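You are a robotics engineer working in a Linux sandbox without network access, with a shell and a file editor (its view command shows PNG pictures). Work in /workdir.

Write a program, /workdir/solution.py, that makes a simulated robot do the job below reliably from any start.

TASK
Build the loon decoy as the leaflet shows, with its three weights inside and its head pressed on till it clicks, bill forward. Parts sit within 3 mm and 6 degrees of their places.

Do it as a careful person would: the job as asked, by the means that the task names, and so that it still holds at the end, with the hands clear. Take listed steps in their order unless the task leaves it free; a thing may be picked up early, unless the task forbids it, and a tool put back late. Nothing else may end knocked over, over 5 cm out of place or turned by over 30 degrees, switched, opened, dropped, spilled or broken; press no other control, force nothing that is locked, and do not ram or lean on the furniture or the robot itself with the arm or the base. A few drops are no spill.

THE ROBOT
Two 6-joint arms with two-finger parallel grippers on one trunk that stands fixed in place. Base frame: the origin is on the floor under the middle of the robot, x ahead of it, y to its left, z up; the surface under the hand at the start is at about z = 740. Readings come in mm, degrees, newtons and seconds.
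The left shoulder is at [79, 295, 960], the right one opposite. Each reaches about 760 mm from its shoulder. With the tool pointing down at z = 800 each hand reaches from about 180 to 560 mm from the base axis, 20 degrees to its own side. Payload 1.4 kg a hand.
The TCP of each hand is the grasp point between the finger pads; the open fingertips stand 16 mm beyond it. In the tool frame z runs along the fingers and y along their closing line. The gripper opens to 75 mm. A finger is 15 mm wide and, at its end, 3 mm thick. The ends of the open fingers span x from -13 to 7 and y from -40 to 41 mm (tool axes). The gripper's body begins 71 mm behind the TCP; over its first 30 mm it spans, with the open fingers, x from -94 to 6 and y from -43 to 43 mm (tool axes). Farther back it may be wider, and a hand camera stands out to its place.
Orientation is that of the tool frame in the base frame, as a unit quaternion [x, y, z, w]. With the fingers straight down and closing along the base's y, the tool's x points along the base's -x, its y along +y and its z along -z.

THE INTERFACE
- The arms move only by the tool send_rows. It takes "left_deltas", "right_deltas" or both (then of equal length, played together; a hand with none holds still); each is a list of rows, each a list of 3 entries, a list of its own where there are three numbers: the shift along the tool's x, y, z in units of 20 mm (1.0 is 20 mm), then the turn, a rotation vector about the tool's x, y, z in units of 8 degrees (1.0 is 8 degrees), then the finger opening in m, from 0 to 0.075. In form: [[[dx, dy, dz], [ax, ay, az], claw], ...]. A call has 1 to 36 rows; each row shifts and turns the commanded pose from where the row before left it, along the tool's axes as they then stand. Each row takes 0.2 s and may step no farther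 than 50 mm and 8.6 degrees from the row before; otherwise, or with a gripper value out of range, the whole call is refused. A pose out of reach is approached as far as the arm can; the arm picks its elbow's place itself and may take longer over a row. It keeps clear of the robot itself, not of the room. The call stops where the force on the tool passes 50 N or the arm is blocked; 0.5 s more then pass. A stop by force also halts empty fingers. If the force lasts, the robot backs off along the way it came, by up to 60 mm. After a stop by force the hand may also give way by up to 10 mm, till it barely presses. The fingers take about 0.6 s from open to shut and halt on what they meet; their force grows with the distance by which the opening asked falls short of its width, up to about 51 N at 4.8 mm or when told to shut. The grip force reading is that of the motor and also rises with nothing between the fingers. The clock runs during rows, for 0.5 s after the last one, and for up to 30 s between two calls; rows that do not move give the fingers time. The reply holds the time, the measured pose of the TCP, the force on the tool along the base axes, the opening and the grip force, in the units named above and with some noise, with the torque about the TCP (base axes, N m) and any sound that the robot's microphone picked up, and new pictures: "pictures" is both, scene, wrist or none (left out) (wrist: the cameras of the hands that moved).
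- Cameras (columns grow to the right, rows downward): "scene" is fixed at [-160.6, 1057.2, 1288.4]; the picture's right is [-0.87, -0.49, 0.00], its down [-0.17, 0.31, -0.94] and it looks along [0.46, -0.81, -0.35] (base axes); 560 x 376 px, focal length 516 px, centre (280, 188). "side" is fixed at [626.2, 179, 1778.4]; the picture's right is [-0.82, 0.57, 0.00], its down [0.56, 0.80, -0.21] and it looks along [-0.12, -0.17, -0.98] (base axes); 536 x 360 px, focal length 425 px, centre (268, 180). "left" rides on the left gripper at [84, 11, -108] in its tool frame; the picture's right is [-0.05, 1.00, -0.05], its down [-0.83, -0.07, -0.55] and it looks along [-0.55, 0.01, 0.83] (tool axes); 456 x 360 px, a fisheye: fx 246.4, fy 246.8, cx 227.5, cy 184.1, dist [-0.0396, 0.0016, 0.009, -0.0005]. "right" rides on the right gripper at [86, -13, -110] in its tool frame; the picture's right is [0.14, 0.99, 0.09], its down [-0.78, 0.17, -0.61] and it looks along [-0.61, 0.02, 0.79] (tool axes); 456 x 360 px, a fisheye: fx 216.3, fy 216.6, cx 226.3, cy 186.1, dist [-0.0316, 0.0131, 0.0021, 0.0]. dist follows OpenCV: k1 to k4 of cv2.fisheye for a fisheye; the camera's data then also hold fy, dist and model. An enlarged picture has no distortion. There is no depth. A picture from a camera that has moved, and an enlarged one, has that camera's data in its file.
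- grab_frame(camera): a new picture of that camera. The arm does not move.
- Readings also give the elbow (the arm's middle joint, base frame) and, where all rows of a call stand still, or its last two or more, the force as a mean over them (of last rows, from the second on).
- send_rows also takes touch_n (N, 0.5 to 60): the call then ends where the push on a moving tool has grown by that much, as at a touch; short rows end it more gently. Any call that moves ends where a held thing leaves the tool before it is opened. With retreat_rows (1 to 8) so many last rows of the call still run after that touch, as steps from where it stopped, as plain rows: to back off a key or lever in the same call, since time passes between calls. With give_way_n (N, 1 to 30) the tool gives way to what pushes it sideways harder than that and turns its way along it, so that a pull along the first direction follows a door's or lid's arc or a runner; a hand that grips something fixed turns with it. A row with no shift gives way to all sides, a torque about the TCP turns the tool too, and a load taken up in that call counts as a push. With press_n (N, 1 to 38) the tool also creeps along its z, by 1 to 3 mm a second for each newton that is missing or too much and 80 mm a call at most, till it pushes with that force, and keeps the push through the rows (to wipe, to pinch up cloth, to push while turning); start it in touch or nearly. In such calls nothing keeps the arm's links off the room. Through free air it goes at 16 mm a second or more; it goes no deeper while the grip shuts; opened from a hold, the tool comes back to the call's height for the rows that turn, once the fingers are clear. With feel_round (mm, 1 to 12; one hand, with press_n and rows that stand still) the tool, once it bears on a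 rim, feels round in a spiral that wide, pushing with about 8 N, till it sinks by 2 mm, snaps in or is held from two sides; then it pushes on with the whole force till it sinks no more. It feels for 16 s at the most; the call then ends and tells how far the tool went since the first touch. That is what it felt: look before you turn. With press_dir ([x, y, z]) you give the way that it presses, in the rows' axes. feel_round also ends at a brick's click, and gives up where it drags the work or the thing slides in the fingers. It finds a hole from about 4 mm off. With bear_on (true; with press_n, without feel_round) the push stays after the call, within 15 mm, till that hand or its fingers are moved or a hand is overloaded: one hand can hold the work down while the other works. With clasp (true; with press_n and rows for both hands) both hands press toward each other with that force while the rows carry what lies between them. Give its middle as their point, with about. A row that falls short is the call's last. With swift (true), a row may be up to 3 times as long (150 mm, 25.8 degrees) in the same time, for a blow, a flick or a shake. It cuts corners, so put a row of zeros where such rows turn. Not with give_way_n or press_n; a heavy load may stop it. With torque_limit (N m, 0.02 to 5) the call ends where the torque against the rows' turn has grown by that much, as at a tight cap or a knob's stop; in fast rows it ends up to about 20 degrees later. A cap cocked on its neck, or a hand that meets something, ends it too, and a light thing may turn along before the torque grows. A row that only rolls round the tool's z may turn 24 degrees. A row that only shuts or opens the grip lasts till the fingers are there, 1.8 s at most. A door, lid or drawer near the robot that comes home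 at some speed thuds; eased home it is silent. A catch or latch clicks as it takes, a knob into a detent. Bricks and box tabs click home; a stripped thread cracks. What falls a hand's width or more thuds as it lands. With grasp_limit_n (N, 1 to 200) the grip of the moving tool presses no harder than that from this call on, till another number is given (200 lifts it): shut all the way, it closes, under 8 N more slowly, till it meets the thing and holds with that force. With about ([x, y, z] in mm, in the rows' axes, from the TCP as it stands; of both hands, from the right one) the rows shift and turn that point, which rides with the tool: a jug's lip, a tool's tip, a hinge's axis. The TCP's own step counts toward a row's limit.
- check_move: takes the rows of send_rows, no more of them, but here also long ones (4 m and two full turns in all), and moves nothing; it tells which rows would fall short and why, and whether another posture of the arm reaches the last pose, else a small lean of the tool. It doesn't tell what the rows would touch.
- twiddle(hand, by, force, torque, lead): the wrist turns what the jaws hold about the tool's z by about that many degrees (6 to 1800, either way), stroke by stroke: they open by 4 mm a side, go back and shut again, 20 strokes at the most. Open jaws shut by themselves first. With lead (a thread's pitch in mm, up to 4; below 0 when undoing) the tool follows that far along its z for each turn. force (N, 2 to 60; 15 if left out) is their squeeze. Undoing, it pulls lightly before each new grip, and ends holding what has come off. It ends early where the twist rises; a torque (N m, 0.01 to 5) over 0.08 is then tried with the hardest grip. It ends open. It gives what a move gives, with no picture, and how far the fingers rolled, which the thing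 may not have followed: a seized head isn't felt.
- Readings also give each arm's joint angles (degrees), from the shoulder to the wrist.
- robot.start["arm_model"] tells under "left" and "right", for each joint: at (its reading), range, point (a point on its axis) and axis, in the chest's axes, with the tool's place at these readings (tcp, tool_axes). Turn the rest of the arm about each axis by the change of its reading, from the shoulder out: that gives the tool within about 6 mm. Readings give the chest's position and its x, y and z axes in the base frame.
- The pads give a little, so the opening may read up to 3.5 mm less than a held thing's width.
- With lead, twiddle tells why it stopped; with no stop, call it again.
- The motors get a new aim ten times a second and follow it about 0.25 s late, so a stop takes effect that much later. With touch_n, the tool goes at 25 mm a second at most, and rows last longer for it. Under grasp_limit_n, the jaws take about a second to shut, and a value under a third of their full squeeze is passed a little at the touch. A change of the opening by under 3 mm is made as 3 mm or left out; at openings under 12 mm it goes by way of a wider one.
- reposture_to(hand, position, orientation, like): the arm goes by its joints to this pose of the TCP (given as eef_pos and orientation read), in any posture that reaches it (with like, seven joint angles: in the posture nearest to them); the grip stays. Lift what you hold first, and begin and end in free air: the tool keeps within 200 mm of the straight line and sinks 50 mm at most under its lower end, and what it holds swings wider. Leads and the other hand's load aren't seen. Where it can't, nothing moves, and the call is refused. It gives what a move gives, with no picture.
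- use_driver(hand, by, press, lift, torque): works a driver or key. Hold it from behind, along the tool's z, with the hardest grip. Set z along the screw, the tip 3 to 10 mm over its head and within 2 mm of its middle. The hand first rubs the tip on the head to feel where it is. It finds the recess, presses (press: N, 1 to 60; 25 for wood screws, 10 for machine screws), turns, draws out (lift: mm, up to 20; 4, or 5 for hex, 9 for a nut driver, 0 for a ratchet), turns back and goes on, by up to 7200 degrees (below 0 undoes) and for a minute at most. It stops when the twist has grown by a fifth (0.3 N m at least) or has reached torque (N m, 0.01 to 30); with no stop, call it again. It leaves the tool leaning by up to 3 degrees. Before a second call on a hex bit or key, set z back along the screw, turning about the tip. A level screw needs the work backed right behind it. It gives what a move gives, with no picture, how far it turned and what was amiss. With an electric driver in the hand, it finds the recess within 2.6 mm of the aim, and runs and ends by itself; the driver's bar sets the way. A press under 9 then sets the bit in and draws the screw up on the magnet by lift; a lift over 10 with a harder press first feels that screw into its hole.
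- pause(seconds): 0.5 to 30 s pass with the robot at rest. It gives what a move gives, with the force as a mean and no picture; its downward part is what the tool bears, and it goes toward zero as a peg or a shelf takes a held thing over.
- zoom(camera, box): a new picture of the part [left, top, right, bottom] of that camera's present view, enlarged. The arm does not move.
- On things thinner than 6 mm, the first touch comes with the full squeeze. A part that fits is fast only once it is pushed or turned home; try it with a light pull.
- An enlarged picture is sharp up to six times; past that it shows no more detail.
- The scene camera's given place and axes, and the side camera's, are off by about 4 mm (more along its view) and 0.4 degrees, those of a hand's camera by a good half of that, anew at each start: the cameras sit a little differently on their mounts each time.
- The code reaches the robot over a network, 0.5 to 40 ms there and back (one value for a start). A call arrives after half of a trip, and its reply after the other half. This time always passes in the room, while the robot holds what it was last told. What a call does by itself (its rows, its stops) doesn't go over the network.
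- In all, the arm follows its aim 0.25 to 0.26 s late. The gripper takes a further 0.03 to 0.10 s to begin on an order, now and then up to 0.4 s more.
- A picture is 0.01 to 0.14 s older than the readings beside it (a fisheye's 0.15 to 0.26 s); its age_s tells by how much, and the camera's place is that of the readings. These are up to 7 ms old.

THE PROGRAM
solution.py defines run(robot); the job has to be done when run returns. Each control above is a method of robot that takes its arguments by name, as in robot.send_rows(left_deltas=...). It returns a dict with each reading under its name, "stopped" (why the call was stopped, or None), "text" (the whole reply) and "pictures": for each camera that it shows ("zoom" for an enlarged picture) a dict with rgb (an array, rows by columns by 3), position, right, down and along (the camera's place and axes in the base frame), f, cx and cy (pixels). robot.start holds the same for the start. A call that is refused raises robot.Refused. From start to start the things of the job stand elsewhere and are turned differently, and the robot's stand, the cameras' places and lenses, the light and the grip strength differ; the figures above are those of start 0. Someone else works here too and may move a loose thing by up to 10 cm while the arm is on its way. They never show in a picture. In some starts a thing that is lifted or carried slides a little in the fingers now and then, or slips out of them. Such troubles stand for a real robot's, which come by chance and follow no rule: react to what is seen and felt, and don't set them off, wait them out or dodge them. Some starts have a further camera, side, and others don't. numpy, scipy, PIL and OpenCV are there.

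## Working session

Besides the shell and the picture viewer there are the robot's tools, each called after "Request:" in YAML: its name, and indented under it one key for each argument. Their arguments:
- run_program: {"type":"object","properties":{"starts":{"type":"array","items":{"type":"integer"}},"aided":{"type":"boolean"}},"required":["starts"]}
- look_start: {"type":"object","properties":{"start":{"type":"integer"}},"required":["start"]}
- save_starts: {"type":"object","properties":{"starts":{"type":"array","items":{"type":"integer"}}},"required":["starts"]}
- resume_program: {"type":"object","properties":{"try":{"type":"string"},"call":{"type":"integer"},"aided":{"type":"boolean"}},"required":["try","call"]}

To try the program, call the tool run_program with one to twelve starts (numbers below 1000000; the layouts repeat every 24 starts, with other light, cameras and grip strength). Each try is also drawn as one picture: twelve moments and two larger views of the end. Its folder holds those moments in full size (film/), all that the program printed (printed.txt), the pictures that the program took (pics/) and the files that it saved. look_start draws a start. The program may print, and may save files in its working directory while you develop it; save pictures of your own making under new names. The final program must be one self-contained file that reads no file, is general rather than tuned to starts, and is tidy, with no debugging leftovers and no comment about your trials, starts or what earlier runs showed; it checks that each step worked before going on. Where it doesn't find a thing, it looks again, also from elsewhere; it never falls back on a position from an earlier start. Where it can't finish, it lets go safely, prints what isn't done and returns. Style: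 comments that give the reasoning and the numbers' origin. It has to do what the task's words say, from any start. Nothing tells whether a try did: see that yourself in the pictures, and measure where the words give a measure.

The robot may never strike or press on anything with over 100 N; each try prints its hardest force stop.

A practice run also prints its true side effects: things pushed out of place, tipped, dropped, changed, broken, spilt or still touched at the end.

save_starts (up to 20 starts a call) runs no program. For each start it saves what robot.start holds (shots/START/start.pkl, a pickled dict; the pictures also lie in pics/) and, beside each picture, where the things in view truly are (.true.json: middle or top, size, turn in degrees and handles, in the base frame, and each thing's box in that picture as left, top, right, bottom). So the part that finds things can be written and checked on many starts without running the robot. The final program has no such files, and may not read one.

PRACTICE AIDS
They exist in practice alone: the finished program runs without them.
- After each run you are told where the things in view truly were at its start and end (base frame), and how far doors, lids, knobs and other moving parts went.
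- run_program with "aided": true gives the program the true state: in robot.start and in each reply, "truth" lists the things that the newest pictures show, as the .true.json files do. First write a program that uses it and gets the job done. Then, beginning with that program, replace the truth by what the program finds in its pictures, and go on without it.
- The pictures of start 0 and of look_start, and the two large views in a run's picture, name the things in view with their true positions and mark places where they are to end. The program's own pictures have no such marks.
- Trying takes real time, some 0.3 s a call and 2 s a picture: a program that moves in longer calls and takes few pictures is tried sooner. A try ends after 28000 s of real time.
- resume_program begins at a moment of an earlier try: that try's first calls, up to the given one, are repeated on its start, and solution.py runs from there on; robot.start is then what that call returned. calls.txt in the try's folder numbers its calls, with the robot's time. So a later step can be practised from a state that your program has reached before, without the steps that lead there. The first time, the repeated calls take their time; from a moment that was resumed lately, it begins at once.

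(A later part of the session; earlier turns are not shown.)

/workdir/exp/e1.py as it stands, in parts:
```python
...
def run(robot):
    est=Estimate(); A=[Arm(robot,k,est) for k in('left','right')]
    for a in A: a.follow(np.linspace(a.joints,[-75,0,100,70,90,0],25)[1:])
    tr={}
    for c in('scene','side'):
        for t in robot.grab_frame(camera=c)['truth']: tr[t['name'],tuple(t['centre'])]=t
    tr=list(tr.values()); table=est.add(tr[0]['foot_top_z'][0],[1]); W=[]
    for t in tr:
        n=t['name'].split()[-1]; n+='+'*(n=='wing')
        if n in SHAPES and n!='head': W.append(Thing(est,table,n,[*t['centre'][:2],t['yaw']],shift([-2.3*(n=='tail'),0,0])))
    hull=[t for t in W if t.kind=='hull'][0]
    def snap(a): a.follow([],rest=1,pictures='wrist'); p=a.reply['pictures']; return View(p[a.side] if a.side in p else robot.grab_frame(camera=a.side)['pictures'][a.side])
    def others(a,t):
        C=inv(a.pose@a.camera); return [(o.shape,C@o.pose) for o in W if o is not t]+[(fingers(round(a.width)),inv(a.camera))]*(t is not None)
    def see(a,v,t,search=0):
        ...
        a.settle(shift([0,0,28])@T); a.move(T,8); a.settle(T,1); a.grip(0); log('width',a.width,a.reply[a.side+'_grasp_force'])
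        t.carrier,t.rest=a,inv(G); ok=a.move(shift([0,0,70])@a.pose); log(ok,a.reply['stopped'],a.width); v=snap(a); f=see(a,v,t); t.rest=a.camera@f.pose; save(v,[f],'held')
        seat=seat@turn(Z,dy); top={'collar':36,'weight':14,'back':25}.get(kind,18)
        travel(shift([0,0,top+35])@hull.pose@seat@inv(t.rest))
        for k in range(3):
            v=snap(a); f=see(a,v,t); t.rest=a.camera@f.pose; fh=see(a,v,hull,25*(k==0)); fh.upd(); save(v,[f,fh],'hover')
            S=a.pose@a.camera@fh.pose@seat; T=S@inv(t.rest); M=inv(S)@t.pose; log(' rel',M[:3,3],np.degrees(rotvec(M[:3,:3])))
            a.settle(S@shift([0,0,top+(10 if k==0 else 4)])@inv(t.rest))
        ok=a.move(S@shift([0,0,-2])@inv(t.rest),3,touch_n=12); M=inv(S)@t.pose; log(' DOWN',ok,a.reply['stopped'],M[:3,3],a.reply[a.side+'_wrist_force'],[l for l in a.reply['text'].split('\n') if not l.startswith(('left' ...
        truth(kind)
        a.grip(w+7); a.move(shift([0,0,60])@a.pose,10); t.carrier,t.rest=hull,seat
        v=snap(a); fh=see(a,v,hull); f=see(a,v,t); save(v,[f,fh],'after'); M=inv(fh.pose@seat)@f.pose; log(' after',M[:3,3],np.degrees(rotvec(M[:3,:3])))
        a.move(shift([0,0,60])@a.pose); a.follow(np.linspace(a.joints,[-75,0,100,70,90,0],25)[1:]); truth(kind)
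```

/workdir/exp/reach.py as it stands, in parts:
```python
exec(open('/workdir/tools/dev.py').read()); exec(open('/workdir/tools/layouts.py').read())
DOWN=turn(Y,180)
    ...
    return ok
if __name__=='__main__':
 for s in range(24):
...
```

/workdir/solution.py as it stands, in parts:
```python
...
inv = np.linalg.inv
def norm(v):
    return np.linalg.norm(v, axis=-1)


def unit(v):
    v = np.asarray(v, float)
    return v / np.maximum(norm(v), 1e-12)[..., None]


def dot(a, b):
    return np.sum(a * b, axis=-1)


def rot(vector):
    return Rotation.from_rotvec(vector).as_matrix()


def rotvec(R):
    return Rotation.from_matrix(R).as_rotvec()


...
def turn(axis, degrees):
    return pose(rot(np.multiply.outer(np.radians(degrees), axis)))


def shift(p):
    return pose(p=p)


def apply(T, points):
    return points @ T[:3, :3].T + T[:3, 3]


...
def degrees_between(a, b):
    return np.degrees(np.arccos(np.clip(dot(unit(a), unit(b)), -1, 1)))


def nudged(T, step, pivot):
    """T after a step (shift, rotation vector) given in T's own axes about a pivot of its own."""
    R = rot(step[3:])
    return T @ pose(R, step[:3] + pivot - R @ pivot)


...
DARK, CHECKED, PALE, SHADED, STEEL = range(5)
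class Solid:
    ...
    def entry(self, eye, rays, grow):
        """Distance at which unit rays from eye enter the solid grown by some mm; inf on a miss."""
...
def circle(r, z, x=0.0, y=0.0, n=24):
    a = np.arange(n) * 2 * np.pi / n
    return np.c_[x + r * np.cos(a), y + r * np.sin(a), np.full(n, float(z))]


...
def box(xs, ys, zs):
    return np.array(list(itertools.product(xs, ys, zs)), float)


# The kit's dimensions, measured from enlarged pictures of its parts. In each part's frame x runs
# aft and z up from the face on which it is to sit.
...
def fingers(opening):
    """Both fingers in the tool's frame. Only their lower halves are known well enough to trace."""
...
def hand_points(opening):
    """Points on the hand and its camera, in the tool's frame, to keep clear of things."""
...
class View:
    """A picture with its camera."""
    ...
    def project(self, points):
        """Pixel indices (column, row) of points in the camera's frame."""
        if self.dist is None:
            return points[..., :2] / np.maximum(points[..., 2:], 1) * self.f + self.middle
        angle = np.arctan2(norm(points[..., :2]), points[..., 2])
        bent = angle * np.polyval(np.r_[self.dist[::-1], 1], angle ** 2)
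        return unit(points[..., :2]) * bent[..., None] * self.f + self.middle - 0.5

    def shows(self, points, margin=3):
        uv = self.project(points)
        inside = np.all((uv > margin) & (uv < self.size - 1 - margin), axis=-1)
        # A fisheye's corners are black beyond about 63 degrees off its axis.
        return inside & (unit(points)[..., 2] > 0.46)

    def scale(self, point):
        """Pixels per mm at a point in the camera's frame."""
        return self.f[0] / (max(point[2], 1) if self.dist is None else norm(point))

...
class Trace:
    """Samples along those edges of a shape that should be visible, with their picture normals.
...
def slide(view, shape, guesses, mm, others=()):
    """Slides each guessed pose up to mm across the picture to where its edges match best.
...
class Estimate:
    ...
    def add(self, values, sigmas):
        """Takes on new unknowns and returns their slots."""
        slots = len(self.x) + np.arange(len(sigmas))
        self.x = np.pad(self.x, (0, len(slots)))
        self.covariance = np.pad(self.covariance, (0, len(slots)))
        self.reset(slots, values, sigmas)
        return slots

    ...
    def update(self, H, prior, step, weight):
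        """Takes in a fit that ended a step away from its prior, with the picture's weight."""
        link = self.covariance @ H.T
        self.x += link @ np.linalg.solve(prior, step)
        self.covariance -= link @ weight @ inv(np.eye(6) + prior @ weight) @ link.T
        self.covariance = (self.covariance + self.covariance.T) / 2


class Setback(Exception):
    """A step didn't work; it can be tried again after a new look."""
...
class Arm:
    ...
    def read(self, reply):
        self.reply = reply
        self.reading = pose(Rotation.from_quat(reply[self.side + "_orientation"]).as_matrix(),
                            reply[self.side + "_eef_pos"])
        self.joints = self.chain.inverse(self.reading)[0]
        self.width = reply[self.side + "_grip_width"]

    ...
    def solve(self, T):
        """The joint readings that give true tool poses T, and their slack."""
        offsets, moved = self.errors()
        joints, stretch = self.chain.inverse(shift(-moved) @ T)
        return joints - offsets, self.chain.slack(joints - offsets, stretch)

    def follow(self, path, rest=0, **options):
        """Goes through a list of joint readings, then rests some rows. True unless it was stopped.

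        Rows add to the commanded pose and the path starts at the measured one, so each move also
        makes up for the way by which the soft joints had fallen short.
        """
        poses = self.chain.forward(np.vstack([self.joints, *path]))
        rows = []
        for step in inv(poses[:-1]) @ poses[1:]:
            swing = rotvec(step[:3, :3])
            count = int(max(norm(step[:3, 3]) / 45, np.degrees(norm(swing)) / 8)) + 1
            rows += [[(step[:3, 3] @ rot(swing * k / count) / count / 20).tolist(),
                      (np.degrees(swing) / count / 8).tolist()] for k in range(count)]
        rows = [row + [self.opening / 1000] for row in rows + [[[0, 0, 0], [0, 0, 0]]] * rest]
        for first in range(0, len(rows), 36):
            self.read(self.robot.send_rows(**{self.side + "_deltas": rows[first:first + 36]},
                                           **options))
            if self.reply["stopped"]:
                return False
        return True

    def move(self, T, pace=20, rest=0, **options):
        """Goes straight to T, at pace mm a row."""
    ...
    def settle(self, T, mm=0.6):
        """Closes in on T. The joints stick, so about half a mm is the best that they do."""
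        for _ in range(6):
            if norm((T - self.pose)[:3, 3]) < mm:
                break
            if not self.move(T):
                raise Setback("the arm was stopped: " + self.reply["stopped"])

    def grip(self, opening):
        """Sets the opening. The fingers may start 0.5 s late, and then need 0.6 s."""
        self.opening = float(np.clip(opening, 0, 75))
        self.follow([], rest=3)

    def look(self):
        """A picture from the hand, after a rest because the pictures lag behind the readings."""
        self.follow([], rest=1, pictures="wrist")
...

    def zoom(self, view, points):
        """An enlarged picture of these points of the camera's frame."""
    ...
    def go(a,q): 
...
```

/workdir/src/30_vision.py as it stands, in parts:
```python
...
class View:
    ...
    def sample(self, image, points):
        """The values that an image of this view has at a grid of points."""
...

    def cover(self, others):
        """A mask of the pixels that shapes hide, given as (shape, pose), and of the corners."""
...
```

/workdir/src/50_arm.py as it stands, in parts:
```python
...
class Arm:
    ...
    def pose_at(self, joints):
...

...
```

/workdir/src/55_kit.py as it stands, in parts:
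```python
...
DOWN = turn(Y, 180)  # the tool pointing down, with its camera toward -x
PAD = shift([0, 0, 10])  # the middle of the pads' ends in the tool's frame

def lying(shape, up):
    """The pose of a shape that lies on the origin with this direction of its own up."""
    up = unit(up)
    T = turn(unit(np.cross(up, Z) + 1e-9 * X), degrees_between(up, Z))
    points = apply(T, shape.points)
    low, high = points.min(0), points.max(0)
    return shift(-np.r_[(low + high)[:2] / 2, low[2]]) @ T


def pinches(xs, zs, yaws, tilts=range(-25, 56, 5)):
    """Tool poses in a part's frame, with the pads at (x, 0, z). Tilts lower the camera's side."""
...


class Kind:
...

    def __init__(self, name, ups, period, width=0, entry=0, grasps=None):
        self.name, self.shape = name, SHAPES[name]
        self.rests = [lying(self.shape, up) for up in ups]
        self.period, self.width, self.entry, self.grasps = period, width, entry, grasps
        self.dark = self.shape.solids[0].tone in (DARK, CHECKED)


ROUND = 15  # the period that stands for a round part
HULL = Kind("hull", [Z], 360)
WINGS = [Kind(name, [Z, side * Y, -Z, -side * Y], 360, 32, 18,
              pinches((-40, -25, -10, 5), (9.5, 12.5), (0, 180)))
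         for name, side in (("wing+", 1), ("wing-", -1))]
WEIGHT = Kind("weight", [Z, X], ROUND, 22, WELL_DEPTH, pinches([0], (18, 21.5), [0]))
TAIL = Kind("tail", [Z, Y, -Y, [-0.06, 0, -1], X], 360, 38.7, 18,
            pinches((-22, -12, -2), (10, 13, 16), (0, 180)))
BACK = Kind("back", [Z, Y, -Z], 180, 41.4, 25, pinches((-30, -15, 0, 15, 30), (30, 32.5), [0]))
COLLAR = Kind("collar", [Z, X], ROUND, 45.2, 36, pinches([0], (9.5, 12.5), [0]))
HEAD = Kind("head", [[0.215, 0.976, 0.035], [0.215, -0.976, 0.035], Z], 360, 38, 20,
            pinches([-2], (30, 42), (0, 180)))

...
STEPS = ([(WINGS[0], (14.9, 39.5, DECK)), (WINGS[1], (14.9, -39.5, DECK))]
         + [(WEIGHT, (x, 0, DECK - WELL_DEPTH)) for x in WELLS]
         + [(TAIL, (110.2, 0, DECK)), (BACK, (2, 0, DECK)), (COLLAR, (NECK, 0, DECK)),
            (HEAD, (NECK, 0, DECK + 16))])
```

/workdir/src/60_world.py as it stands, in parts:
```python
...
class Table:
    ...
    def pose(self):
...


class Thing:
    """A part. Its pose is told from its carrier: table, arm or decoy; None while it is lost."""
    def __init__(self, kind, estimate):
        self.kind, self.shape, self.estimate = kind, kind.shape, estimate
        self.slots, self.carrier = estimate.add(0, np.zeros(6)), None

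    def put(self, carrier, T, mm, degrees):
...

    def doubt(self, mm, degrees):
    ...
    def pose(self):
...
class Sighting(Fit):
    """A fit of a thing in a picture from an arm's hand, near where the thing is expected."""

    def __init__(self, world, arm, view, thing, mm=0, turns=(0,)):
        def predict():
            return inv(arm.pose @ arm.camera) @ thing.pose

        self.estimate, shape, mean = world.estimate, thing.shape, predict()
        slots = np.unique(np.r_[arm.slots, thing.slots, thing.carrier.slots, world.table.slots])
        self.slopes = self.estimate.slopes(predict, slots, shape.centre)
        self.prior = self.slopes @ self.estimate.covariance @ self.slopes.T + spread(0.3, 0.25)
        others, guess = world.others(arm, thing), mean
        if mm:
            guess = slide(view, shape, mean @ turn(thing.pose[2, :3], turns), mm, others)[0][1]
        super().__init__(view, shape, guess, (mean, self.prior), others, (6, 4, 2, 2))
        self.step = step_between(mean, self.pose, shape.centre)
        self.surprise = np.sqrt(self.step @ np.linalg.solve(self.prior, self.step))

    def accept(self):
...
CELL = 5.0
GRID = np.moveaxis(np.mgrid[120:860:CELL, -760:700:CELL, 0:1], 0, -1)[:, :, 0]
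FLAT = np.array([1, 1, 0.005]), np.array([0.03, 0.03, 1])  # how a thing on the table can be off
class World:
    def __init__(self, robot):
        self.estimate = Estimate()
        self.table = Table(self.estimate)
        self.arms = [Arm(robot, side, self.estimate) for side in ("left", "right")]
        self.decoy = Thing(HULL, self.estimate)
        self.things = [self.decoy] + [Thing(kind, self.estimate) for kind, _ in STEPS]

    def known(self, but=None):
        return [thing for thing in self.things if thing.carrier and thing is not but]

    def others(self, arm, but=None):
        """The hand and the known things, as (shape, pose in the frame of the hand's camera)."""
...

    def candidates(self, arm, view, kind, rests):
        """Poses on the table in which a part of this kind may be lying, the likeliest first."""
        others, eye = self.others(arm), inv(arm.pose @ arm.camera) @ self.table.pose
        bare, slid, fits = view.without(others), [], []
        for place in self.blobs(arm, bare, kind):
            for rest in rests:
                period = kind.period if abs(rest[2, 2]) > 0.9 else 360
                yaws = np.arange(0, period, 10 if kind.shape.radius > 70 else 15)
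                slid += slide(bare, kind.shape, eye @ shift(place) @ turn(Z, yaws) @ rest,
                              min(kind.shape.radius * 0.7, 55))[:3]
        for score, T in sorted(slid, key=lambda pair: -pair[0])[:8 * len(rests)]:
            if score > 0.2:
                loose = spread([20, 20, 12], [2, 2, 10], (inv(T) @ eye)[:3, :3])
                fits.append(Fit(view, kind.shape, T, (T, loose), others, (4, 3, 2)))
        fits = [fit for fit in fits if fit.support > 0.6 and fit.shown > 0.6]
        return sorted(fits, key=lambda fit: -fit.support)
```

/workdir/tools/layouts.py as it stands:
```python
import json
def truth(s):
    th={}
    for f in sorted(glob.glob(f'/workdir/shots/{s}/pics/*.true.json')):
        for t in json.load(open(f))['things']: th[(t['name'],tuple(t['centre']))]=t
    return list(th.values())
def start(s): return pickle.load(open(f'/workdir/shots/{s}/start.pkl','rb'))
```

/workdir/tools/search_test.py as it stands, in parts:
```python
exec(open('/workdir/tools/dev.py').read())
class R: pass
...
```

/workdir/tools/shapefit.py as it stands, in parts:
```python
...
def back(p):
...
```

```bash
cd /workdir && python3 - <<'EOF'
p='src/60_world.py'; s=open(p).read()
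s=s.replace('''        self.things = [self.decoy] + [Thing(kind, self.estimate) for kind, _ in STEPS]
''','''        self.things = [self.decoy] + [Thing(kind, self.estimate) for kind, _ in STEPS]
        self.fingertips = Thing(HULL, self.estimate)
        self.overviews, self.clutter = [], np.full(GRID.shape[:2], -99.0)
''')
s=s.replace("fit.support > 0.6 and fit.shown > 0.6]","fit.support > 0.6 and fit.shown > 0.5]")
s=s.rstrip('\n')+'''

    def search(self, arm, any_way_up):
        """Looks for the lost things in a picture from where the hand is, the biggest first."""
        view = arm.look()
        self.overviews.append((arm, arm.joints, view))
        self.glance(arm, view, 45)
        lost = [thing for thing in self.things if not thing.carrier]
        for kind in sorted({thing.kind for thing in lost}, key=lambda k: (-k.shape.radius, k.name)):
            wanted, tried = [thing for thing in lost if thing.kind is kind], []
            rests = kind.rests if any_way_up else kind.rests[:1]
            for fit in self.candidates(arm, view, wanted[0], rests):
                place = apply(fit.pose, wanted[0].shape.centre)
                close_up = next((v for p, v in tried if norm(p - place) < 12), None)
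                if wanted and (close_up or len(tried) < len(wanted) + 2):
                    close_up = close_up or arm.zoom(view, apply(fit.pose, wanted[0].shape.points))
                    tried += [(place, close_up)] * all(v is not close_up for _, v in tried)
                    if self.identify(arm, close_up, wanted[0], fit.pose):
                        wanted.pop(0)

    def identify(self, arm, view, thing, T):
        """Takes a candidate for the thing if an enlarged picture bears it out."""
        T = inv(self.table.pose) @ arm.pose @ arm.camera @ T
        rest = max(thing.kind.rests, key=lambda rest: dot(rest[2, :3], T[2, :3]))
        flat = turn(Z, np.degrees(rotvec(T[:3, :3] @ rest[:3, :3].T)[2])) @ rest
        # The candidate is moved along the line of sight until it lies on the table.
        eye = (inv(self.table.pose) @ arm.pose @ arm.camera)[:3, 3]
        sight, centre = apply(T, thing.shape.centre) - eye, apply(flat, thing.shape.centre)
        place = eye + sight * (centre[2] - eye[2]) / sight[2] - centre
        thing.put(self.table, shift(place) @ flat, 50 * FLAT[0], 10 * FLAT[1])
        seen = Sighting(self, arm, view, thing, 6)
        if seen.support > thing.kind.clear and seen.shown > 0.5 and seen.surprise < 4.5:
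            seen.accept()
        else:
            thing.carrier = None
        return bool(thing.carrier)

    def track(self, arm, view, thing, mm=25):
        """Corrects a known thing's pose by a picture. False if it isn't seen near its place."""
        for reach in (0, mm):
            seen = Sighting(self, arm, view, thing, reach, (-12, -8, -4, 0, 4, 8, 12))
            if seen.support > thing.kind.clear - (0.15 if reach else 0.05):
                break
        else:
            return False
        if seen.surprise > 4.5:  # it has been pushed a little
            thing.doubt(15 * FLAT[0], 8 * FLAT[1])
            seen = Sighting(self, arm, view, thing, mm, (-12, -8, -4, 0, 4, 8, 12))
        if seen.surprise < 6:
            seen.accept()
        return seen.surprise < 6

    def glance(self, arm, view, mm=25, but=None):
        """Follows the things that lie in plain view, and notes those that have gone."""
        for thing in self.known(but):
            T = inv(arm.pose @ arm.camera) @ thing.pose
            centre = apply(T, thing.shape.centre)
            if thing.carrier is self.table and view.shows(centre) and norm(centre) < 520:
                trace = Trace(view, thing.shape, T, self.others(arm, thing))
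                if trace.visible.sum() > max(0.7 * trace.whole, 45):
                    if not self.track(arm, view, thing, mm) and norm(centre) < 280:
                        self.lose(thing)

    def lose(self, thing):
        thing.last_place, thing.carrier = thing.pose[:3, 3], None

    def calibrate(self, arm, view):
        """Finds the camera's true place on the hand from the fingers in its picture."""
        self.fingertips.shape = fingers(round(arm.width, 1))
        self.fingertips.put(arm, np.eye(4), 0.3, 0)
        seen = Sighting(self, arm, view, self.fingertips, 8)
        if seen.support > 0.75 and seen.shown > 0.5:
            seen.accept()

    def map_clutter(self):
        """Maps how far (mm) each place lies inside what is neither bare table nor a known part."""
        odd, seen = np.zeros((2,) + GRID.shape[:2])
        near = np.min([norm(GRID - thing.pose[:3, 3] * [1, 1, 0]) for thing in self.known()], 0) < 150
        for arm, joints, view in self.overviews:
            eye = inv(arm.pose_at(joints) @ arm.camera)
            points = apply(eye @ self.table.pose, GRID)
            hiding = [(fingers(0), inv(arm.camera))] + [(t.shape, eye @ t.pose) for t in self.known()]
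            valid = view.shows(points) & (view.sample(view.cover(hiding), points) == 0)
            valid &= dot(unit(points), eye[:3, 2]) < -0.6
            if (valid & near).sum() > 500:
                red, green, blue = np.moveaxis(np.log(view.sample(view.rgb, points) + 8), -1, 0)
                dark, cool, pale = (c - np.median(c[valid & near]) for c in (-red, green - red, blue - red))
                odd += valid & ((dark > 0.9) | (cool > 0.25) | (pale > 0.35))
                seen += valid
        filled = ndimage.binary_opening((odd > 0) & (2 * odd >= seen), np.ones((2, 2)))
        self.clutter = CELL * (ndimage.distance_transform_edt(filled)
                               - ndimage.distance_transform_edt(~filled))


'''
s=s.replace('''    def candidates(self, arm, view, kind, rests):
        """Poses on the table in which a part of this kind may be lying, the likeliest first."""
''','''    def candidates(self, arm, view, thing, rests):
        """Fits of a lost thing to places where it may be lying, the likeliest first."""
        kind, shape = thing.kind, thing.shape
''')
a=s.index('def candidates'); b=s.index('def search')
s=s[:a]+s[a:b].replace('kind.shape','shape').replace('thing.kind, thing.shape','thing.kind, thing.shape')+s[b:]
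s=s.replace("self.slots, self.carrier = estimate.add(0, np.zeros(6)), None","self.slots, self.carrier, self.last_place = estimate.add(0, np.zeros(6)), None, None")
open(p,'w').write(s)
p='src/55_kit.py'; s=open(p).read()
s=s.replace('''tone in (DARK, CHECKED)
''','''tone in (DARK, CHECKED)
        self.clear = 0.7 if name == "weight" else 0.78  # share of its edges that a true match has
        self.alike = turn(Z, np.arange(0, 360, period))
        if period == ROUND:
            over = shift(2 * self.shape.centre) @ turn(X, 180)
            self.alike = np.concatenate([self.alike, over @ self.alike])
''')
s=s.replace("ROUND = 15  # the period that stands for a round part\n","").replace("\n\n\ndef lying","\nROUND = 15  # the period that stands for a round part with two equal ends\n\n\ndef lying")
s=s.replace("pinches([0], (18, 21.5), [0]))","\n              pinches([0], (18, 21.5), [0], range(-60, 66, 5)))").replace("pinches([0], (9.5, 12.5), [0]))","pinches([0], (9.5, 12.5), [0], range(-60, 66, 5)))").replace("WELL_DEPTH, \n","WELL_DEPTH,\n")
s=s.replace("pinches([-2], (30, 42), (0, 180)))","""np.concatenate([pinches([0], [16], (0, 180)),
                            pinches([0], [11], (78, 68, -68, -78), range(-110, -39, 5)),
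                            pinches([0], [11], (-102, 102), range(85, 136, 5))]))""")
open(p,'w').write(s)
EOF
cat > src/70_plan.py <<'EOF'
# ---------------------------------------------------------------------------
# Planning: which hand takes a part how, and where it is set down to be taken anew.
# Costs are in points; about one point stands for a lean of the tool by three degrees.
# ---------------------------------------------------------------------------
HOVER = 65  # the hand looks at a thing from this far above its place


def placed(poses, points):
    return points @ np.swapaxes(poses[..., :3, :3], -1, -2) + poses[..., None, :3, 3]


class Room:
    """The things to keep clear of. Each reaches down to the table, as the hand comes from above."""

    def __init__(self, world, things):
        self.floor, self.clutter = world.table.pose[2, 3], world.clutter
        tops = [apply(T, solid.points) for T, shape in [(t.pose, t.shape) for t in things]
                for solid in shape.solids]
        self.solids = [Solid(np.vstack([top, top * [1, 1, 0] + (self.floor - 50) * Z]), DARK)
                       for top in tops]

    def clearance(self, points, limit=20.0):
        flat = points.reshape(-1, 3)
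        out = np.full(len(flat), limit)
        for solid in self.solids:
            near = np.flatnonzero(flat[:, 2] < solid.points[:, 2].max() + limit)
            for axis, values in enumerate(solid.points.T[:2]):
                near = near[(flat[near, axis] > values.min() - limit)
                            & (flat[near, axis] < values.max() + limit)]
            for some in np.array_split(near, len(near) // 5000 + 1):
                out[some] = np.minimum(out[some], solid.distance(flat[some]))
        return out.reshape(points.shape[:-1])

    def intrusion(self, points):
        """How deep points may be in the clutter: pins of 60 mm, or a leaflet that leans back."""
        cells = np.moveaxis((points - GRID[0, 0])[..., :2] / CELL, -1, 0)
        inside = ndimage.map_coordinates(self.clutter, cells, order=1, mode="nearest") + 6
        height = np.clip(1.4 * inside, 70, 200)
        return np.clip(np.minimum(inside, self.floor + height - points[..., 2]), 0, 40)

    def rate(self, arm, tools, opening):
        """The cost of working with the tool in each of these poses; inf where it can't."""
        cost = np.full(tools.shape[:-2], np.inf)
        able = (tools[..., 2, 2] < -0.55) & (np.abs(tools[..., 2, 1]) < (0.37 if opening else 1))
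        slack = np.minimum(arm.solve(tools[able])[1], arm.solve(shift(HOVER * Z) @ tools[able])[1])
        able[able] = slack > 3
        tools, slack, hand = tools[able], slack[slack > 3], hand_points(opening)
        points = placed(tools, hand)
        margin = 0.06 * np.maximum(norm(hand) - 35, 0)  # a tool 3 degrees off moves far points more
        room = (self.clearance(points) - margin).min(-1)
        above = (points[..., 2] - margin).min(-1) - self.floor
        lean = degrees_between(tools[:, :3, 2], -Z)
        cost[able] = np.where(
            (room > 0.5) & (above > 2),
            0.3 * lean + 0.8 * np.maximum(lean - 35, 0) + 1.5 * np.maximum(15 - slack, 0)
            + np.maximum(7 - room, 0) ** 2 + 3 * self.intrusion(points).max(-1)
            + (100 * np.abs(tools[:, 2, 1]) if opening else 0), np.inf)
        return cost

    def best_tools(self, arm, poses, grasps, departures, opening):
        """For each grasp, the least cost and its tool pose over a part's equivalent poses.

        A departure is (yaw, roll, pitch, lift, cost): the tool is turned about its pads and lifted.
        """
        exact, tools = poses[:, None] @ grasps, []
        pad, across = (exact @ PAD)[..., :3, 3], exact[..., :3, 1].reshape(-1, 3)
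        for yaw, roll, pitch, lift, _ in departures:
            R = rot(np.radians(yaw) * Z) @ rot(np.radians(roll * np.cross(across, Z) + pitch * across))
            tools.append(pose(R.reshape(pad.shape + (3,)) @ exact[..., :3, :3], pad + lift * Z))
        tools = np.concatenate(tools) @ inv(PAD)
        extra = np.repeat([departure[-1] for departure in departures], len(poses))
        cost = self.rate(arm, tools, opening) + extra[:, None]
        return cost.min(0), tools[cost.argmin(0), np.arange(len(grasps))]


# Fingers that shut a little askew pull a loose part straight. A part that is let go leaning a
# little rocks upright, and one that is on its pegs or in its well drops the last few mm.
EXACT = [(0, 0, 0, 0, 0)]
ASKEW = [(yaw, roll, 0, 0.5 * abs(roll), 2.5 * abs(yaw) + abs(roll))
         for yaw in (0, -10, 10) for roll in (0, -7, 7)]
LEANING = [(0, 0, pitch, 0.35 * abs(pitch), 2 * abs(pitch)) for pitch in (0, -8, 8, -15, 15)]
EARLY = [(0, 0, 0, lift, 3 * lift) for lift in (0, 3, 6)]
SET_DOWN = 45  # the cost of setting a part down and taking it anew


class Plan:
    """The cheapest way of one part to its seat, as things lie now."""

    def __init__(self, world, part, seat):
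        self.world, self.part, self.kind = world, part, part.kind
        self.room, self.seat = Room(world, world.known(part)), world.decoy.pose @ seat
        grasps = self.kind.grasps
        pads = (grasps @ PAD)[:, :3, 3]
        self.awkward = 0.2 * np.abs(pads[:, 0] - pads[:, 0].mean()) + 2 * (pads[:, 2] - pads[:, 2].min())
        # For each arm and grasp, the cost from holding the part so to having it seated.
        self.onward = np.array([self.seating(arm, grasps)[0] for arm in world.arms]) + self.awkward
        self.stops = None

    def taking(self, arm, T, departures=EXACT):
        return self.room.best_tools(arm, T @ self.kind.alike, self.kind.grasps, departures,
                                    self.kind.width + 14)

    def seating(self, arm, grasps):
        return self.room.best_tools(arm, self.seat @ self.kind.alike, grasps, EARLY,
                                    self.kind.width + 6)

    def leaving(self, arm, T, grasps):
        standing = self.kind in (WEIGHT, COLLAR, HEAD) and T[2, 2] > 0.9
        return self.room.best_tools(arm, T @ self.kind.alike, grasps,
                                    LEANING if standing else EXACT, self.kind.width + 14)

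    def free_poses(self):
        """Poses on bare table, near the middles of the two arms' ranges and of their overlap."""
        places = GRID[18:90:6, 50:255:6].reshape(-1, 3) + self.room.floor * Z
        rests = self.kind.rests if self.kind is HEAD else self.kind.rests[:1]
        for rest, yaw in itertools.product(rests, range(0, self.kind.period, 30)):
            points = apply(rest, self.part.shape.points)
            low, high = points.min(0), points.max(0)
            ground = box(np.linspace(low[0], high[0], 9), np.linspace(low[1], high[1], 4), [5])
            poses = shift(places) @ turn(Z, yaw)
            points = placed(poses, ground)
            cost = (20 * (35 - self.room.clearance(points, 35.0).min(-1))
                    + 200 * self.room.intrusion(points).max(-1))
            for middle in ((330, 0), (380, 220), (380, -220), (330, -400)):
                best = np.argmin(cost + norm(places[:, :2] - middle))
                if cost[best] < 400:
                    yield poses[best] @ rest

    def add_stops(self):
        """Lets the part be set down on its way, up to three times."""
        arms, grasps = self.world.arms, self.kind.grasps
        self.stops = list(self.free_poses())
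        take = np.array([[self.taking(arm, T)[0] for arm in arms] for T in self.stops])
        leave = np.array([[self.leaving(arm, T, grasps)[0] for arm in arms] for T in self.stops])
        for _ in range(3 if self.stops else 0):
            self.from_stop = SET_DOWN + (take + self.onward).min((1, 2))
            by_stop = (leave + self.from_stop[:, None, None]).min(0) + self.awkward
            self.onward = np.minimum(self.onward, by_stop)

    def pick(self):
        """The arm, the grasp and the tool's pose to take the part with; None if there is none."""
        departures = EXACT if self.kind in (WEIGHT, COLLAR) else ASKEW
        costs, tools = zip(*(self.taking(arm, self.part.pose, departures) for arm in self.world.arms))
        if np.isinf(costs).all():
            return None
        if np.min(costs + self.onward) > np.min(costs) + np.min(self.onward) + SET_DOWN + 10:
            self.add_stops()
        total = costs + self.onward
        a, g = np.unravel_index(total.argmin(), total.shape)
        if np.isinf(total[a, g]):
            return None
        self.cost = total[a, g]
        return self.world.arms[a], self.kind.grasps[g], tools[a][g]

    def place(self, arm):
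        """For the part as the arm holds it: whether it goes to its seat, and the tool's pose."""
        grasp = inv(self.part.local)[None]
        (cost,), (tool,) = self.seating(arm, grasp)
        ways = [(cost, True, tool)]
        if cost > np.min(self.onward) + SET_DOWN + 30:
            if self.stops is None:
                self.add_stops()
            for T, rest_of_way in zip(self.stops, self.from_stop):
                (cost,), (tool,) = self.leaving(arm, T, grasp)
                ways.append((cost + min(rest_of_way, 1000), False, tool))
        cost, seated, tool = min(ways, key=lambda way: way[0])
        return seated, tool if np.isfinite(cost) else None

    def slides(self):
        """Ways to shove the part along the table: (contact, direction, length, pose after)."""
        T, shape = self.part.pose, self.part.shape
        points = apply(T, shape.points)
        ground = points * [1, 1, 0] + (self.room.floor + 11) * Z
        body = Solid(np.vstack([ground - 9 * Z, ground + 9 * Z]), DARK)
        for way in circle(1, 0, n=18):
            side = np.cross(Z, way)
            for lever in np.array([-0.7, -0.35, 0, 0.35, 0.7]) * np.ptp(ground @ side) / 2:
                behind = body.centre + lever * side - 200 * way
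                contact = behind + way * body.entry(behind, way[None], 0)
                face = body.planes[np.argmax(body.planes @ np.r_[contact, 1]), :3]
                moved = np.eye(4)
                for length in range(5, 76 if dot(face, way) < -0.92 else 0, 5):
                    # The part trails the finger as friction lets it: it turns as if its weight
                    # lay on a ring of half its radius.
                    finger = apply(moved, contact)
                    arm_ = finger - apply(moved, body.centre)
                    swing = np.cross(arm_, 5 * way) / (dot(arm_, arm_) + shape.radius ** 2 / 4)
                    moved = nudged(np.eye(4), np.r_[5 * way, swing], finger) @ moved
                    now = apply(moved, ground[::3])
                    if (self.room.clearance(now).min() < 0 or self.room.intrusion(now).max()
                            > self.room.intrusion(ground[::3]).max() + 2):
                        break
                    if length % 15 == 0:
                        yield contact, way, length, moved @ T

    def shove(self):
        """The arm, first and last tool pose of a shove that brings the part into a hand's range."""
        arms, slides = self.world.arms, list(self.slides())
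        pads = (self.kind.alike[:, None] @ self.kind.grasps).reshape(-1, 4, 4)

        def promise(T):
            tools = T @ pads
            tools = tools[tools[:, 2, 2] < min(-0.85, tools[:, 2, 2].min() + 0.1)]
            return -2 * min(max(arm.solve(tools)[1].max() for arm in arms), 25)

        slides.sort(key=lambda slide_: promise(slide_[3]) + 0.2 * slide_[2])
        yaw, lean, roll = np.array(list(itertools.product(
            range(-90, 91, 15), range(0, 56, 9), range(-90, 91, 45))), float).T
        attitudes = turn(Z, yaw) @ turn(Y, -lean) @ turn(Z, roll) @ DOWN @ inv(PAD)
        whole, ways = Room(self.world, self.world.known()), []
        for contact, way, length, T in slides:
            after = min(min(self.taking(arm, T)[0].min() for arm in arms), 300 + promise(T))
            first = shift(contact - np.outer((15, 25, 35), way) + 2 * Z)[:, None] @ attitudes
            last = shift(way * (length + 8)) @ first
            for arm in arms:
                cost = (whole.rate(arm, first, 0) + self.room.rate(arm, last, 0)) / 2
                best = np.unravel_index(cost.argmin(), cost.shape)
                if np.isfinite(cost[best]):
                    ways.append((cost[best] + after + 0.2 * length, arm, first[best], last[best], T))
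            if len(ways) > 15:
                break
        return min(ways, key=lambda way: way[0])[1:] if ways else None


EOF
cat > src/80_job.py <<'EOF'
# ---------------------------------------------------------------------------
# The job.
# ---------------------------------------------------------------------------
PARK = np.array([-75.0, 0, 100, 70, 90, 0])  # joint angles with the hand high and out to its side
LOOKOUTS = ((400, -50), (610, -80), (600, -380), (340, -380), (360, 230), (610, 230))
GUARD = 14  # N; a move that meets this much has touched something. Friction alone reads up to 10.


class Stuck(Exception):
    """The job can't go on."""


def lifted(T, mm):
    return shift(mm * Z) @ T


class Job:
    def __init__(self, robot):
        self.world = World(robot)
        self.decoy, self.table = self.world.decoy, self.world.table
        self.arm = self.world.arms[1]  # the arm at work; the other one is parked
        self.taken_at = None  # the tool's pose where it took what it holds
        self.done = 0

    def held(self):
        return next((thing for thing in self.world.things if thing.carrier is self.arm), None)

    # Moves ------------------------------------------------------------------

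    def check(self, arrived):
        """Raises a setback if a move was stopped, or if the load has left the fingers."""
        part = self.held()
        if part and self.arm.width < 8:
            self.world.lose(part)
            raise Setback(f"the {part.kind.name} slipped out of the fingers")
        if not arrived:
            raise Setback(self.arm.reply["stopped"])

    def travel(self, arm, T):
        """Goes up as far as needed, swings over and comes down to T."""
        part = self.held() if arm is self.arm else None
        room, points = Room(self.world, self.world.known(part)), hand_points(max(arm.width, arm.opening))
        if part:
            points = np.vstack([points, apply(part.local, part.shape.points)])
        ways = []
        for height in room.floor + np.arange(60, 270, 20):
            ends = [lifted(end, max(height - end[2, 3], 0)) for end in (arm.pose, T)]
            (first, last), slack = arm.solve(np.array(ends))
            path = np.linspace(first, last, int(np.abs(last - first).max() / 4) + 2)
            swept = placed(arm.pose_at(np.linspace(first, last, 2 * len(path))), points)
            cost = (10 * (20 - room.clearance(swept).min()) + 5 * room.intrusion(swept).max()
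                    + 10 * max(room.floor + 20 - swept[..., 2].min(), 0)
                    + 0.3 * height + 50 * max(1 - slack.min(), 0))
            ways.append((cost, ends, path))
        _, (up, over), path = min(ways, key=lambda way: way[0])
        if up[2, 3] > arm.pose[2, 3] + 2:
            self.check(arm.move(up))
        self.check(arm.follow(path[1:]))
        self.check(arm.move(T))

    def use(self, arm):
        """Makes arm the one at work and gets the other one out of its way."""
        for other in self.world.arms:
            if other is not arm:
                self.park(other)
        self.arm = arm

    def park(self, arm):
        if np.abs(arm.joints - PARK).max() > 5:
            self.travel(arm, arm.pose_at(np.r_[arm.joints[0], PARK[1:]]))
            self.check(arm.follow(np.linspace(arm.joints, PARK, 22)[1:]))

    def reach(self, T, newtons=GUARD):
        """Goes slowly toward T until it is there or something is in the way; True if it is there."""
        for _ in range(4):
            before = self.arm.pose
            arrived = self.arm.move(T, 5, touch_n=newtons)
            self.check(True)
            # A stop may be the joints' friction, so it only counts if the tool gets no farther.
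            if arrived or norm((self.arm.pose - before)[:3, 3]) < 1.5:
                break
        return norm((T - self.arm.pose)[:3, 3]) < 4

    # Looking ------------------------------------------------------------------

    def look_over(self, spot, distance, yaw, any_way_up):
        """Searches the table round a spot from above, with the hand turned by about yaw."""
        yaws, lean, toward = np.array(list(itertools.product(
            range(-120, 121, 30), range(0, 46, 9), range(0, 360, 30))), float).T
        # The spot is put 20 degrees off the tool's z, where the fingers don't hide it.
        sights = (self.table.pose @ shift([*spot[:2], 0]) @ turn(Z, toward) @ turn(Y, lean)
                  @ shift(distance * Z) @ turn(Z, yaws - toward) @ turn(Y, 20) @ DOWN)
        ways = []
        for arm in [self.arm] if self.held() else self.world.arms:
            tools = sights @ shift(-arm.camera[:3, 3])
            able = (arm.solve(tools)[1] > 5) & (tools[:, 2, 3] > self.table.pose[2, 3] + 165)
            cost = lean + 0.25 * np.abs(yaws - yaw) + 10 * (arm is not self.arm) + 1000 * ~able
            ways.append((cost.min(), arm, tools[cost.argmin()]))
        cost, arm, tool = min(ways, key=lambda way: way[0])
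        if cost < 1000:
            self.use(arm)
            self.travel(arm, tool)
            arm.grip(0)
            self.world.search(arm, any_way_up)

    def survey(self):
        for arm in self.world.arms:
            self.world.calibrate(arm, arm.look())
        for spot in LOOKOUTS:
            self.look_over(spot, 410, 0, False)
        self.find(HULL)
        self.world.map_clutter()

    def find(self, kind):
        """A part of this kind. A lost one is sought where it was, then all over from other sides."""
        parts = [thing for thing in self.world.things if thing.kind is kind]
        near = [(part.last_place, distance, yaw, True) for distance, yaw in ((340, 0), (400, 90))
                for part in parts if part.last_place is not None]
        all_over = [(spot, distance, yaw, True)
                    for distance, yaw in ((350, -70), (330, 70)) for spot in LOOKOUTS]
        for lookout in near + all_over + [None]:
            found = [part for part in parts if part.carrier]
            if found:
                return self.held() if self.held() in found else found[0]
            if lookout:
                self.look_over(*lookout)
        raise Stuck(f"the {kind.name} is nowhere to be seen")

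    def sight(self, view, thing):
        if not self.world.track(self.arm, view, thing):
            self.world.lose(thing)
            raise Setback(f"the {thing.kind.name} isn't where it was")

    def sight_held(self, view):
        """Finds how the part sits in the fingers; it may have slid or swung since the last look."""
        part = self.held()
        local = part.local
        for mm, degrees, swings in ((0, 1.5, [0]), (20, 10, range(-40, 41, 5))):
            part.doubt(0.7 + mm / 2, degrees)
            seen = Sighting(self.world, self.arm, view, part, mm, swings, local[1, :3])
            if seen.support > part.kind.clear - (0.15 if mm else 0):
                return seen.accept()
        self.put_back()
        raise Setback(f"the {part.kind.name} isn't properly in the fingers")

    # Handling -------------------------------------------------------------------

    def approach(self, part, tool):
        """Brings the hand down to a pose that was planned at a part, steering by the part."""
        arm, relative = self.arm, inv(part.pose) @ tool
        self.travel(arm, lifted(tool, HOVER))
        view = arm.look()
        if arm.width > 20:
            self.world.calibrate(arm, view)
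        self.world.glance(arm, view, but=part)
        self.sight(view, part)
        self.check(arm.move(lifted(part.pose @ relative, 35)))
        self.sight(arm.look(), part)
        tool = part.pose @ relative
        arm.settle(lifted(tool, 28), 1)
        if not self.reach(tool):
            self.world.lose(part)
            raise Setback(f"the fingers met something on their way to the {part.kind.name}")
        arm.move(tool, touch_n=GUARD)

    def pick(self, part, arm, grasp, tool):
        self.use(arm)
        width, room = part.kind.width, Room(self.world, self.world.known())
        arm.opening = max(np.arange(width + 8, min(width + 27, 75), 3.0), key=lambda opening:
                          room.clearance(apply(tool, hand_points(opening))).min() + 0.02 * opening)
        self.approach(part, tool)
        askew = degrees_between(tool[:3, 1], (part.pose @ part.kind.alike @ grasp)[:, :3, 1]).min() > 4
        arm.grip(0)
        if askew and arm.width > width + 0.5:
            arm.grip(arm.width + 5)
            arm.grip(0)
        if not width - 6 < arm.width < width + 7:
            arm.grip(width + 14)
            self.world.lose(part)
            raise Setback(f"the fingers missed the {part.kind.name}")
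        self.taken_at = arm.pose
        part.put(arm, inv(grasp), 2, 5 if askew else 2)
        self.check(arm.move(lifted(arm.pose, HOVER), 12))
        self.sight_held(arm.look())

    def release(self, spare):
        self.arm.grip(self.arm.width + spare)
        self.arm.grip(self.arm.opening)

    def set_down(self, tool):
        """Lowers the held part on to the table at about this pose of the tool, and lets it go."""
        arm, part = self.arm, self.held()
        lowest = apply(inv(self.table.pose) @ tool @ part.local, part.shape.points)[:, 2].min()
        self.check(arm.move(lifted(tool, 20 - lowest)))
        self.reach(lifted(tool, -lowest - 0.5))
        self.release(14)
        self.world.lay(part, part.pose, 5, 6)
        self.check(arm.move(lifted(arm.pose, HOVER), 10))

    def put_back(self):
        arm, part = self.arm, self.held()
        self.travel(arm, lifted(self.taken_at, HOVER))
        self.reach(self.taken_at)
        self.release(14)
        self.world.lose(part)
        arm.move(lifted(arm.pose, HOVER), 10)

    def shove(self, part, arm, first, last, after):
        """Pushes a part along the table with the shut fingers."""
        self.use(arm)
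        arm.opening = 0.0
        self.approach(part, first)
        self.reach(last @ inv(first) @ arm.pose)
        self.check(arm.move(shift(6 * unit((first - last)[:3, 3])) @ arm.pose))
        self.world.lay(part, after, 15, 12)
        self.check(arm.move(lifted(arm.pose, HOVER), 12))

    def insert(self, part, seat, tool):
        """Steers the held part over its seat, with both in one picture, and lowers it in."""
        arm, kind, decoy = self.arm, part.kind, self.decoy
        planned = inv(decoy.pose) @ tool @ part.local
        seat = min(seat @ kind.alike, key=lambda T: np.abs(T - planned)[:3, :3].sum())
        early = (planned - seat)[2, 3]

        def aim(height, aside=(0, 0)):
            return decoy.pose @ shift([*aside, height]) @ seat @ inv(part.local)

        def height():
            return (inv(decoy.pose) @ part.pose - seat)[2, 3]

        self.travel(arm, aim(kind.entry + 35))
        for aside in ((0, 0), (0, 0), (1.5, 0), (-1.5, 0), (0, 1.5), (0, -1.5)):
            for gap in (12, 5, 4, 4):
                view = arm.look()
                self.check(True)
                self.sight_held(view)
                self.sight(view, decoy)
                if norm((aim(early) - tool)[:3, 3]) > 25 or arm.solve(aim(0))[1] < 0:
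                    raise Setback("the way to the seat has changed")
                miss = norm((aim(height(), aside) - arm.pose)[:3, 3])
                arm.settle(aim(kind.entry + gap, aside))
                if gap < 12 and miss < 1.2:
                    break
            self.reach(aim(early - 1.5, aside))
            decoy.doubt(1.5 * FLAT[0], FLAT[1])
            if height() < kind.entry - 5:
                return seat
            self.check(arm.move(aim(kind.entry + 14)))
        raise Setback(f"the {kind.name} doesn't go on to its seat")

    def press_home(self, part):
        arm = self.arm
        for newtons in (25, 38):
            arm.move(lifted(arm.pose, -20), 2, touch_n=newtons)
            if "click" in arm.reply["text"]:
                break

    def confirm(self, part, seat):
        """Lets go of the part, sees that it sits in its place, and counts it to the decoy."""
        arm, decoy = self.arm, self.decoy
        self.release(7)
        part.put(decoy, seat, 3, 3)
        self.check(arm.move(lifted(arm.pose, 50), 8))
        view = arm.look()
        seen = self.world.track(arm, view, decoy) and self.world.track(arm, view, part, 10)
        off = inv(seat) @ part.local
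        if not seen or norm(off[:3, 3]) > 3 or degrees_between(off[:3, 2], Z) > 6:
            self.world.lose(part)
            raise Setback(f"the {part.kind.name} doesn't sit in its place")
        decoy.shape += part.shape.moved(part.local if part.kind is BACK else seat)
        self.world.things.remove(part)

    # The steps ------------------------------------------------------------------

    def advance(self, kind, seat):
        """Brings a part one stage nearer to its seat. True once it is there."""
        self.find(HULL)
        part = self.find(kind)
        self.find(HULL)
        plan = Plan(self.world, part, seat)
        if part is not self.held():
            choice = plan.pick()
            if not choice:
                choice = plan.shove()
                if not choice:
                    raise Stuck(f"no hand can get at the {kind.name}")
                self.shove(part, *choice)
                return False
            self.pick(part, *choice)
        if not self.decoy.carrier:
            return False
        to_seat, tool = plan.place(self.arm)
        if tool is None:
            self.put_back()
        elif to_seat:
            seat = self.insert(part, seat, tool)
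            if kind is HEAD:
                self.press_home(part)
            self.confirm(part, seat)
            return True
        else:
            self.travel(self.arm, lifted(tool, HOVER))
            self.sight_held(self.arm.look())
            self.set_down(tool)
        return False

    def back_off(self):
        """Gets the hand up and away from whatever it was doing."""
        arm = self.arm
        arm.move(lifted(arm.pose, max(self.table.pose[2, 3] + 130 - arm.pose[2, 3], 10)), 10)

    def build(self):
        self.survey()
        for kind, seat in STEPS:
            for _ in range(12):
                try:
                    if self.advance(kind, shift(seat)):
                        break
                except Setback as setback:
                    print(f"Trying again: {setback}")
                    self.back_off()
            else:
                raise Stuck(f"the {kind.name} could not be fitted")
            self.done += 1

    def finish(self):
        if self.held():
            self.put_back()
        self.back_off()
        self.park(self.arm)


EOF
cat > src/90_run.py <<'EOF'
def run(robot):
    job = Job(robot)
    try:
        job.build()
    except (Stuck, Setback, robot.Refused) as reason:
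        left = ", ".join(kind.name for kind, _ in STEPS[job.done:])
        print(f"Not finished: {reason}. Still to fit: {left}.")
    job.finish()
EOF
python3 - <<'EOF'
p='/workdir/src/60_world.py'; s=open(p).read()
s=s.replace("thing, mm=0, turns=(0,)):","thing, mm=0, turns=(0,), axis=None):")
s=s.replace('''            guess = slide(view, shape, mean @ turn(thing.pose[2, :3], turns), mm, others)[0][1]
''','''            turned = turn(thing.pose[2, :3] if axis is None else axis, np.array(turns))
            guesses = mean @ shift(shape.centre) @ turned @ shift(-shape.centre)
            guess = slide(view, shape, guesses, mm, others)[0][1]
''')
a=s.index('    def identify'); b=s.index('        seen = Sighting(self, arm, view, thing, 6)')
s=s[:a]+'''    def lay(self, thing, T, mm, degrees, sight=Z):
        """Takes a thing to lie on the table, about as in T but moved along a line of sight."""
        T = inv(self.table.pose) @ T
        T, rest = max(itertools.product(T @ thing.kind.alike, thing.kind.rests),
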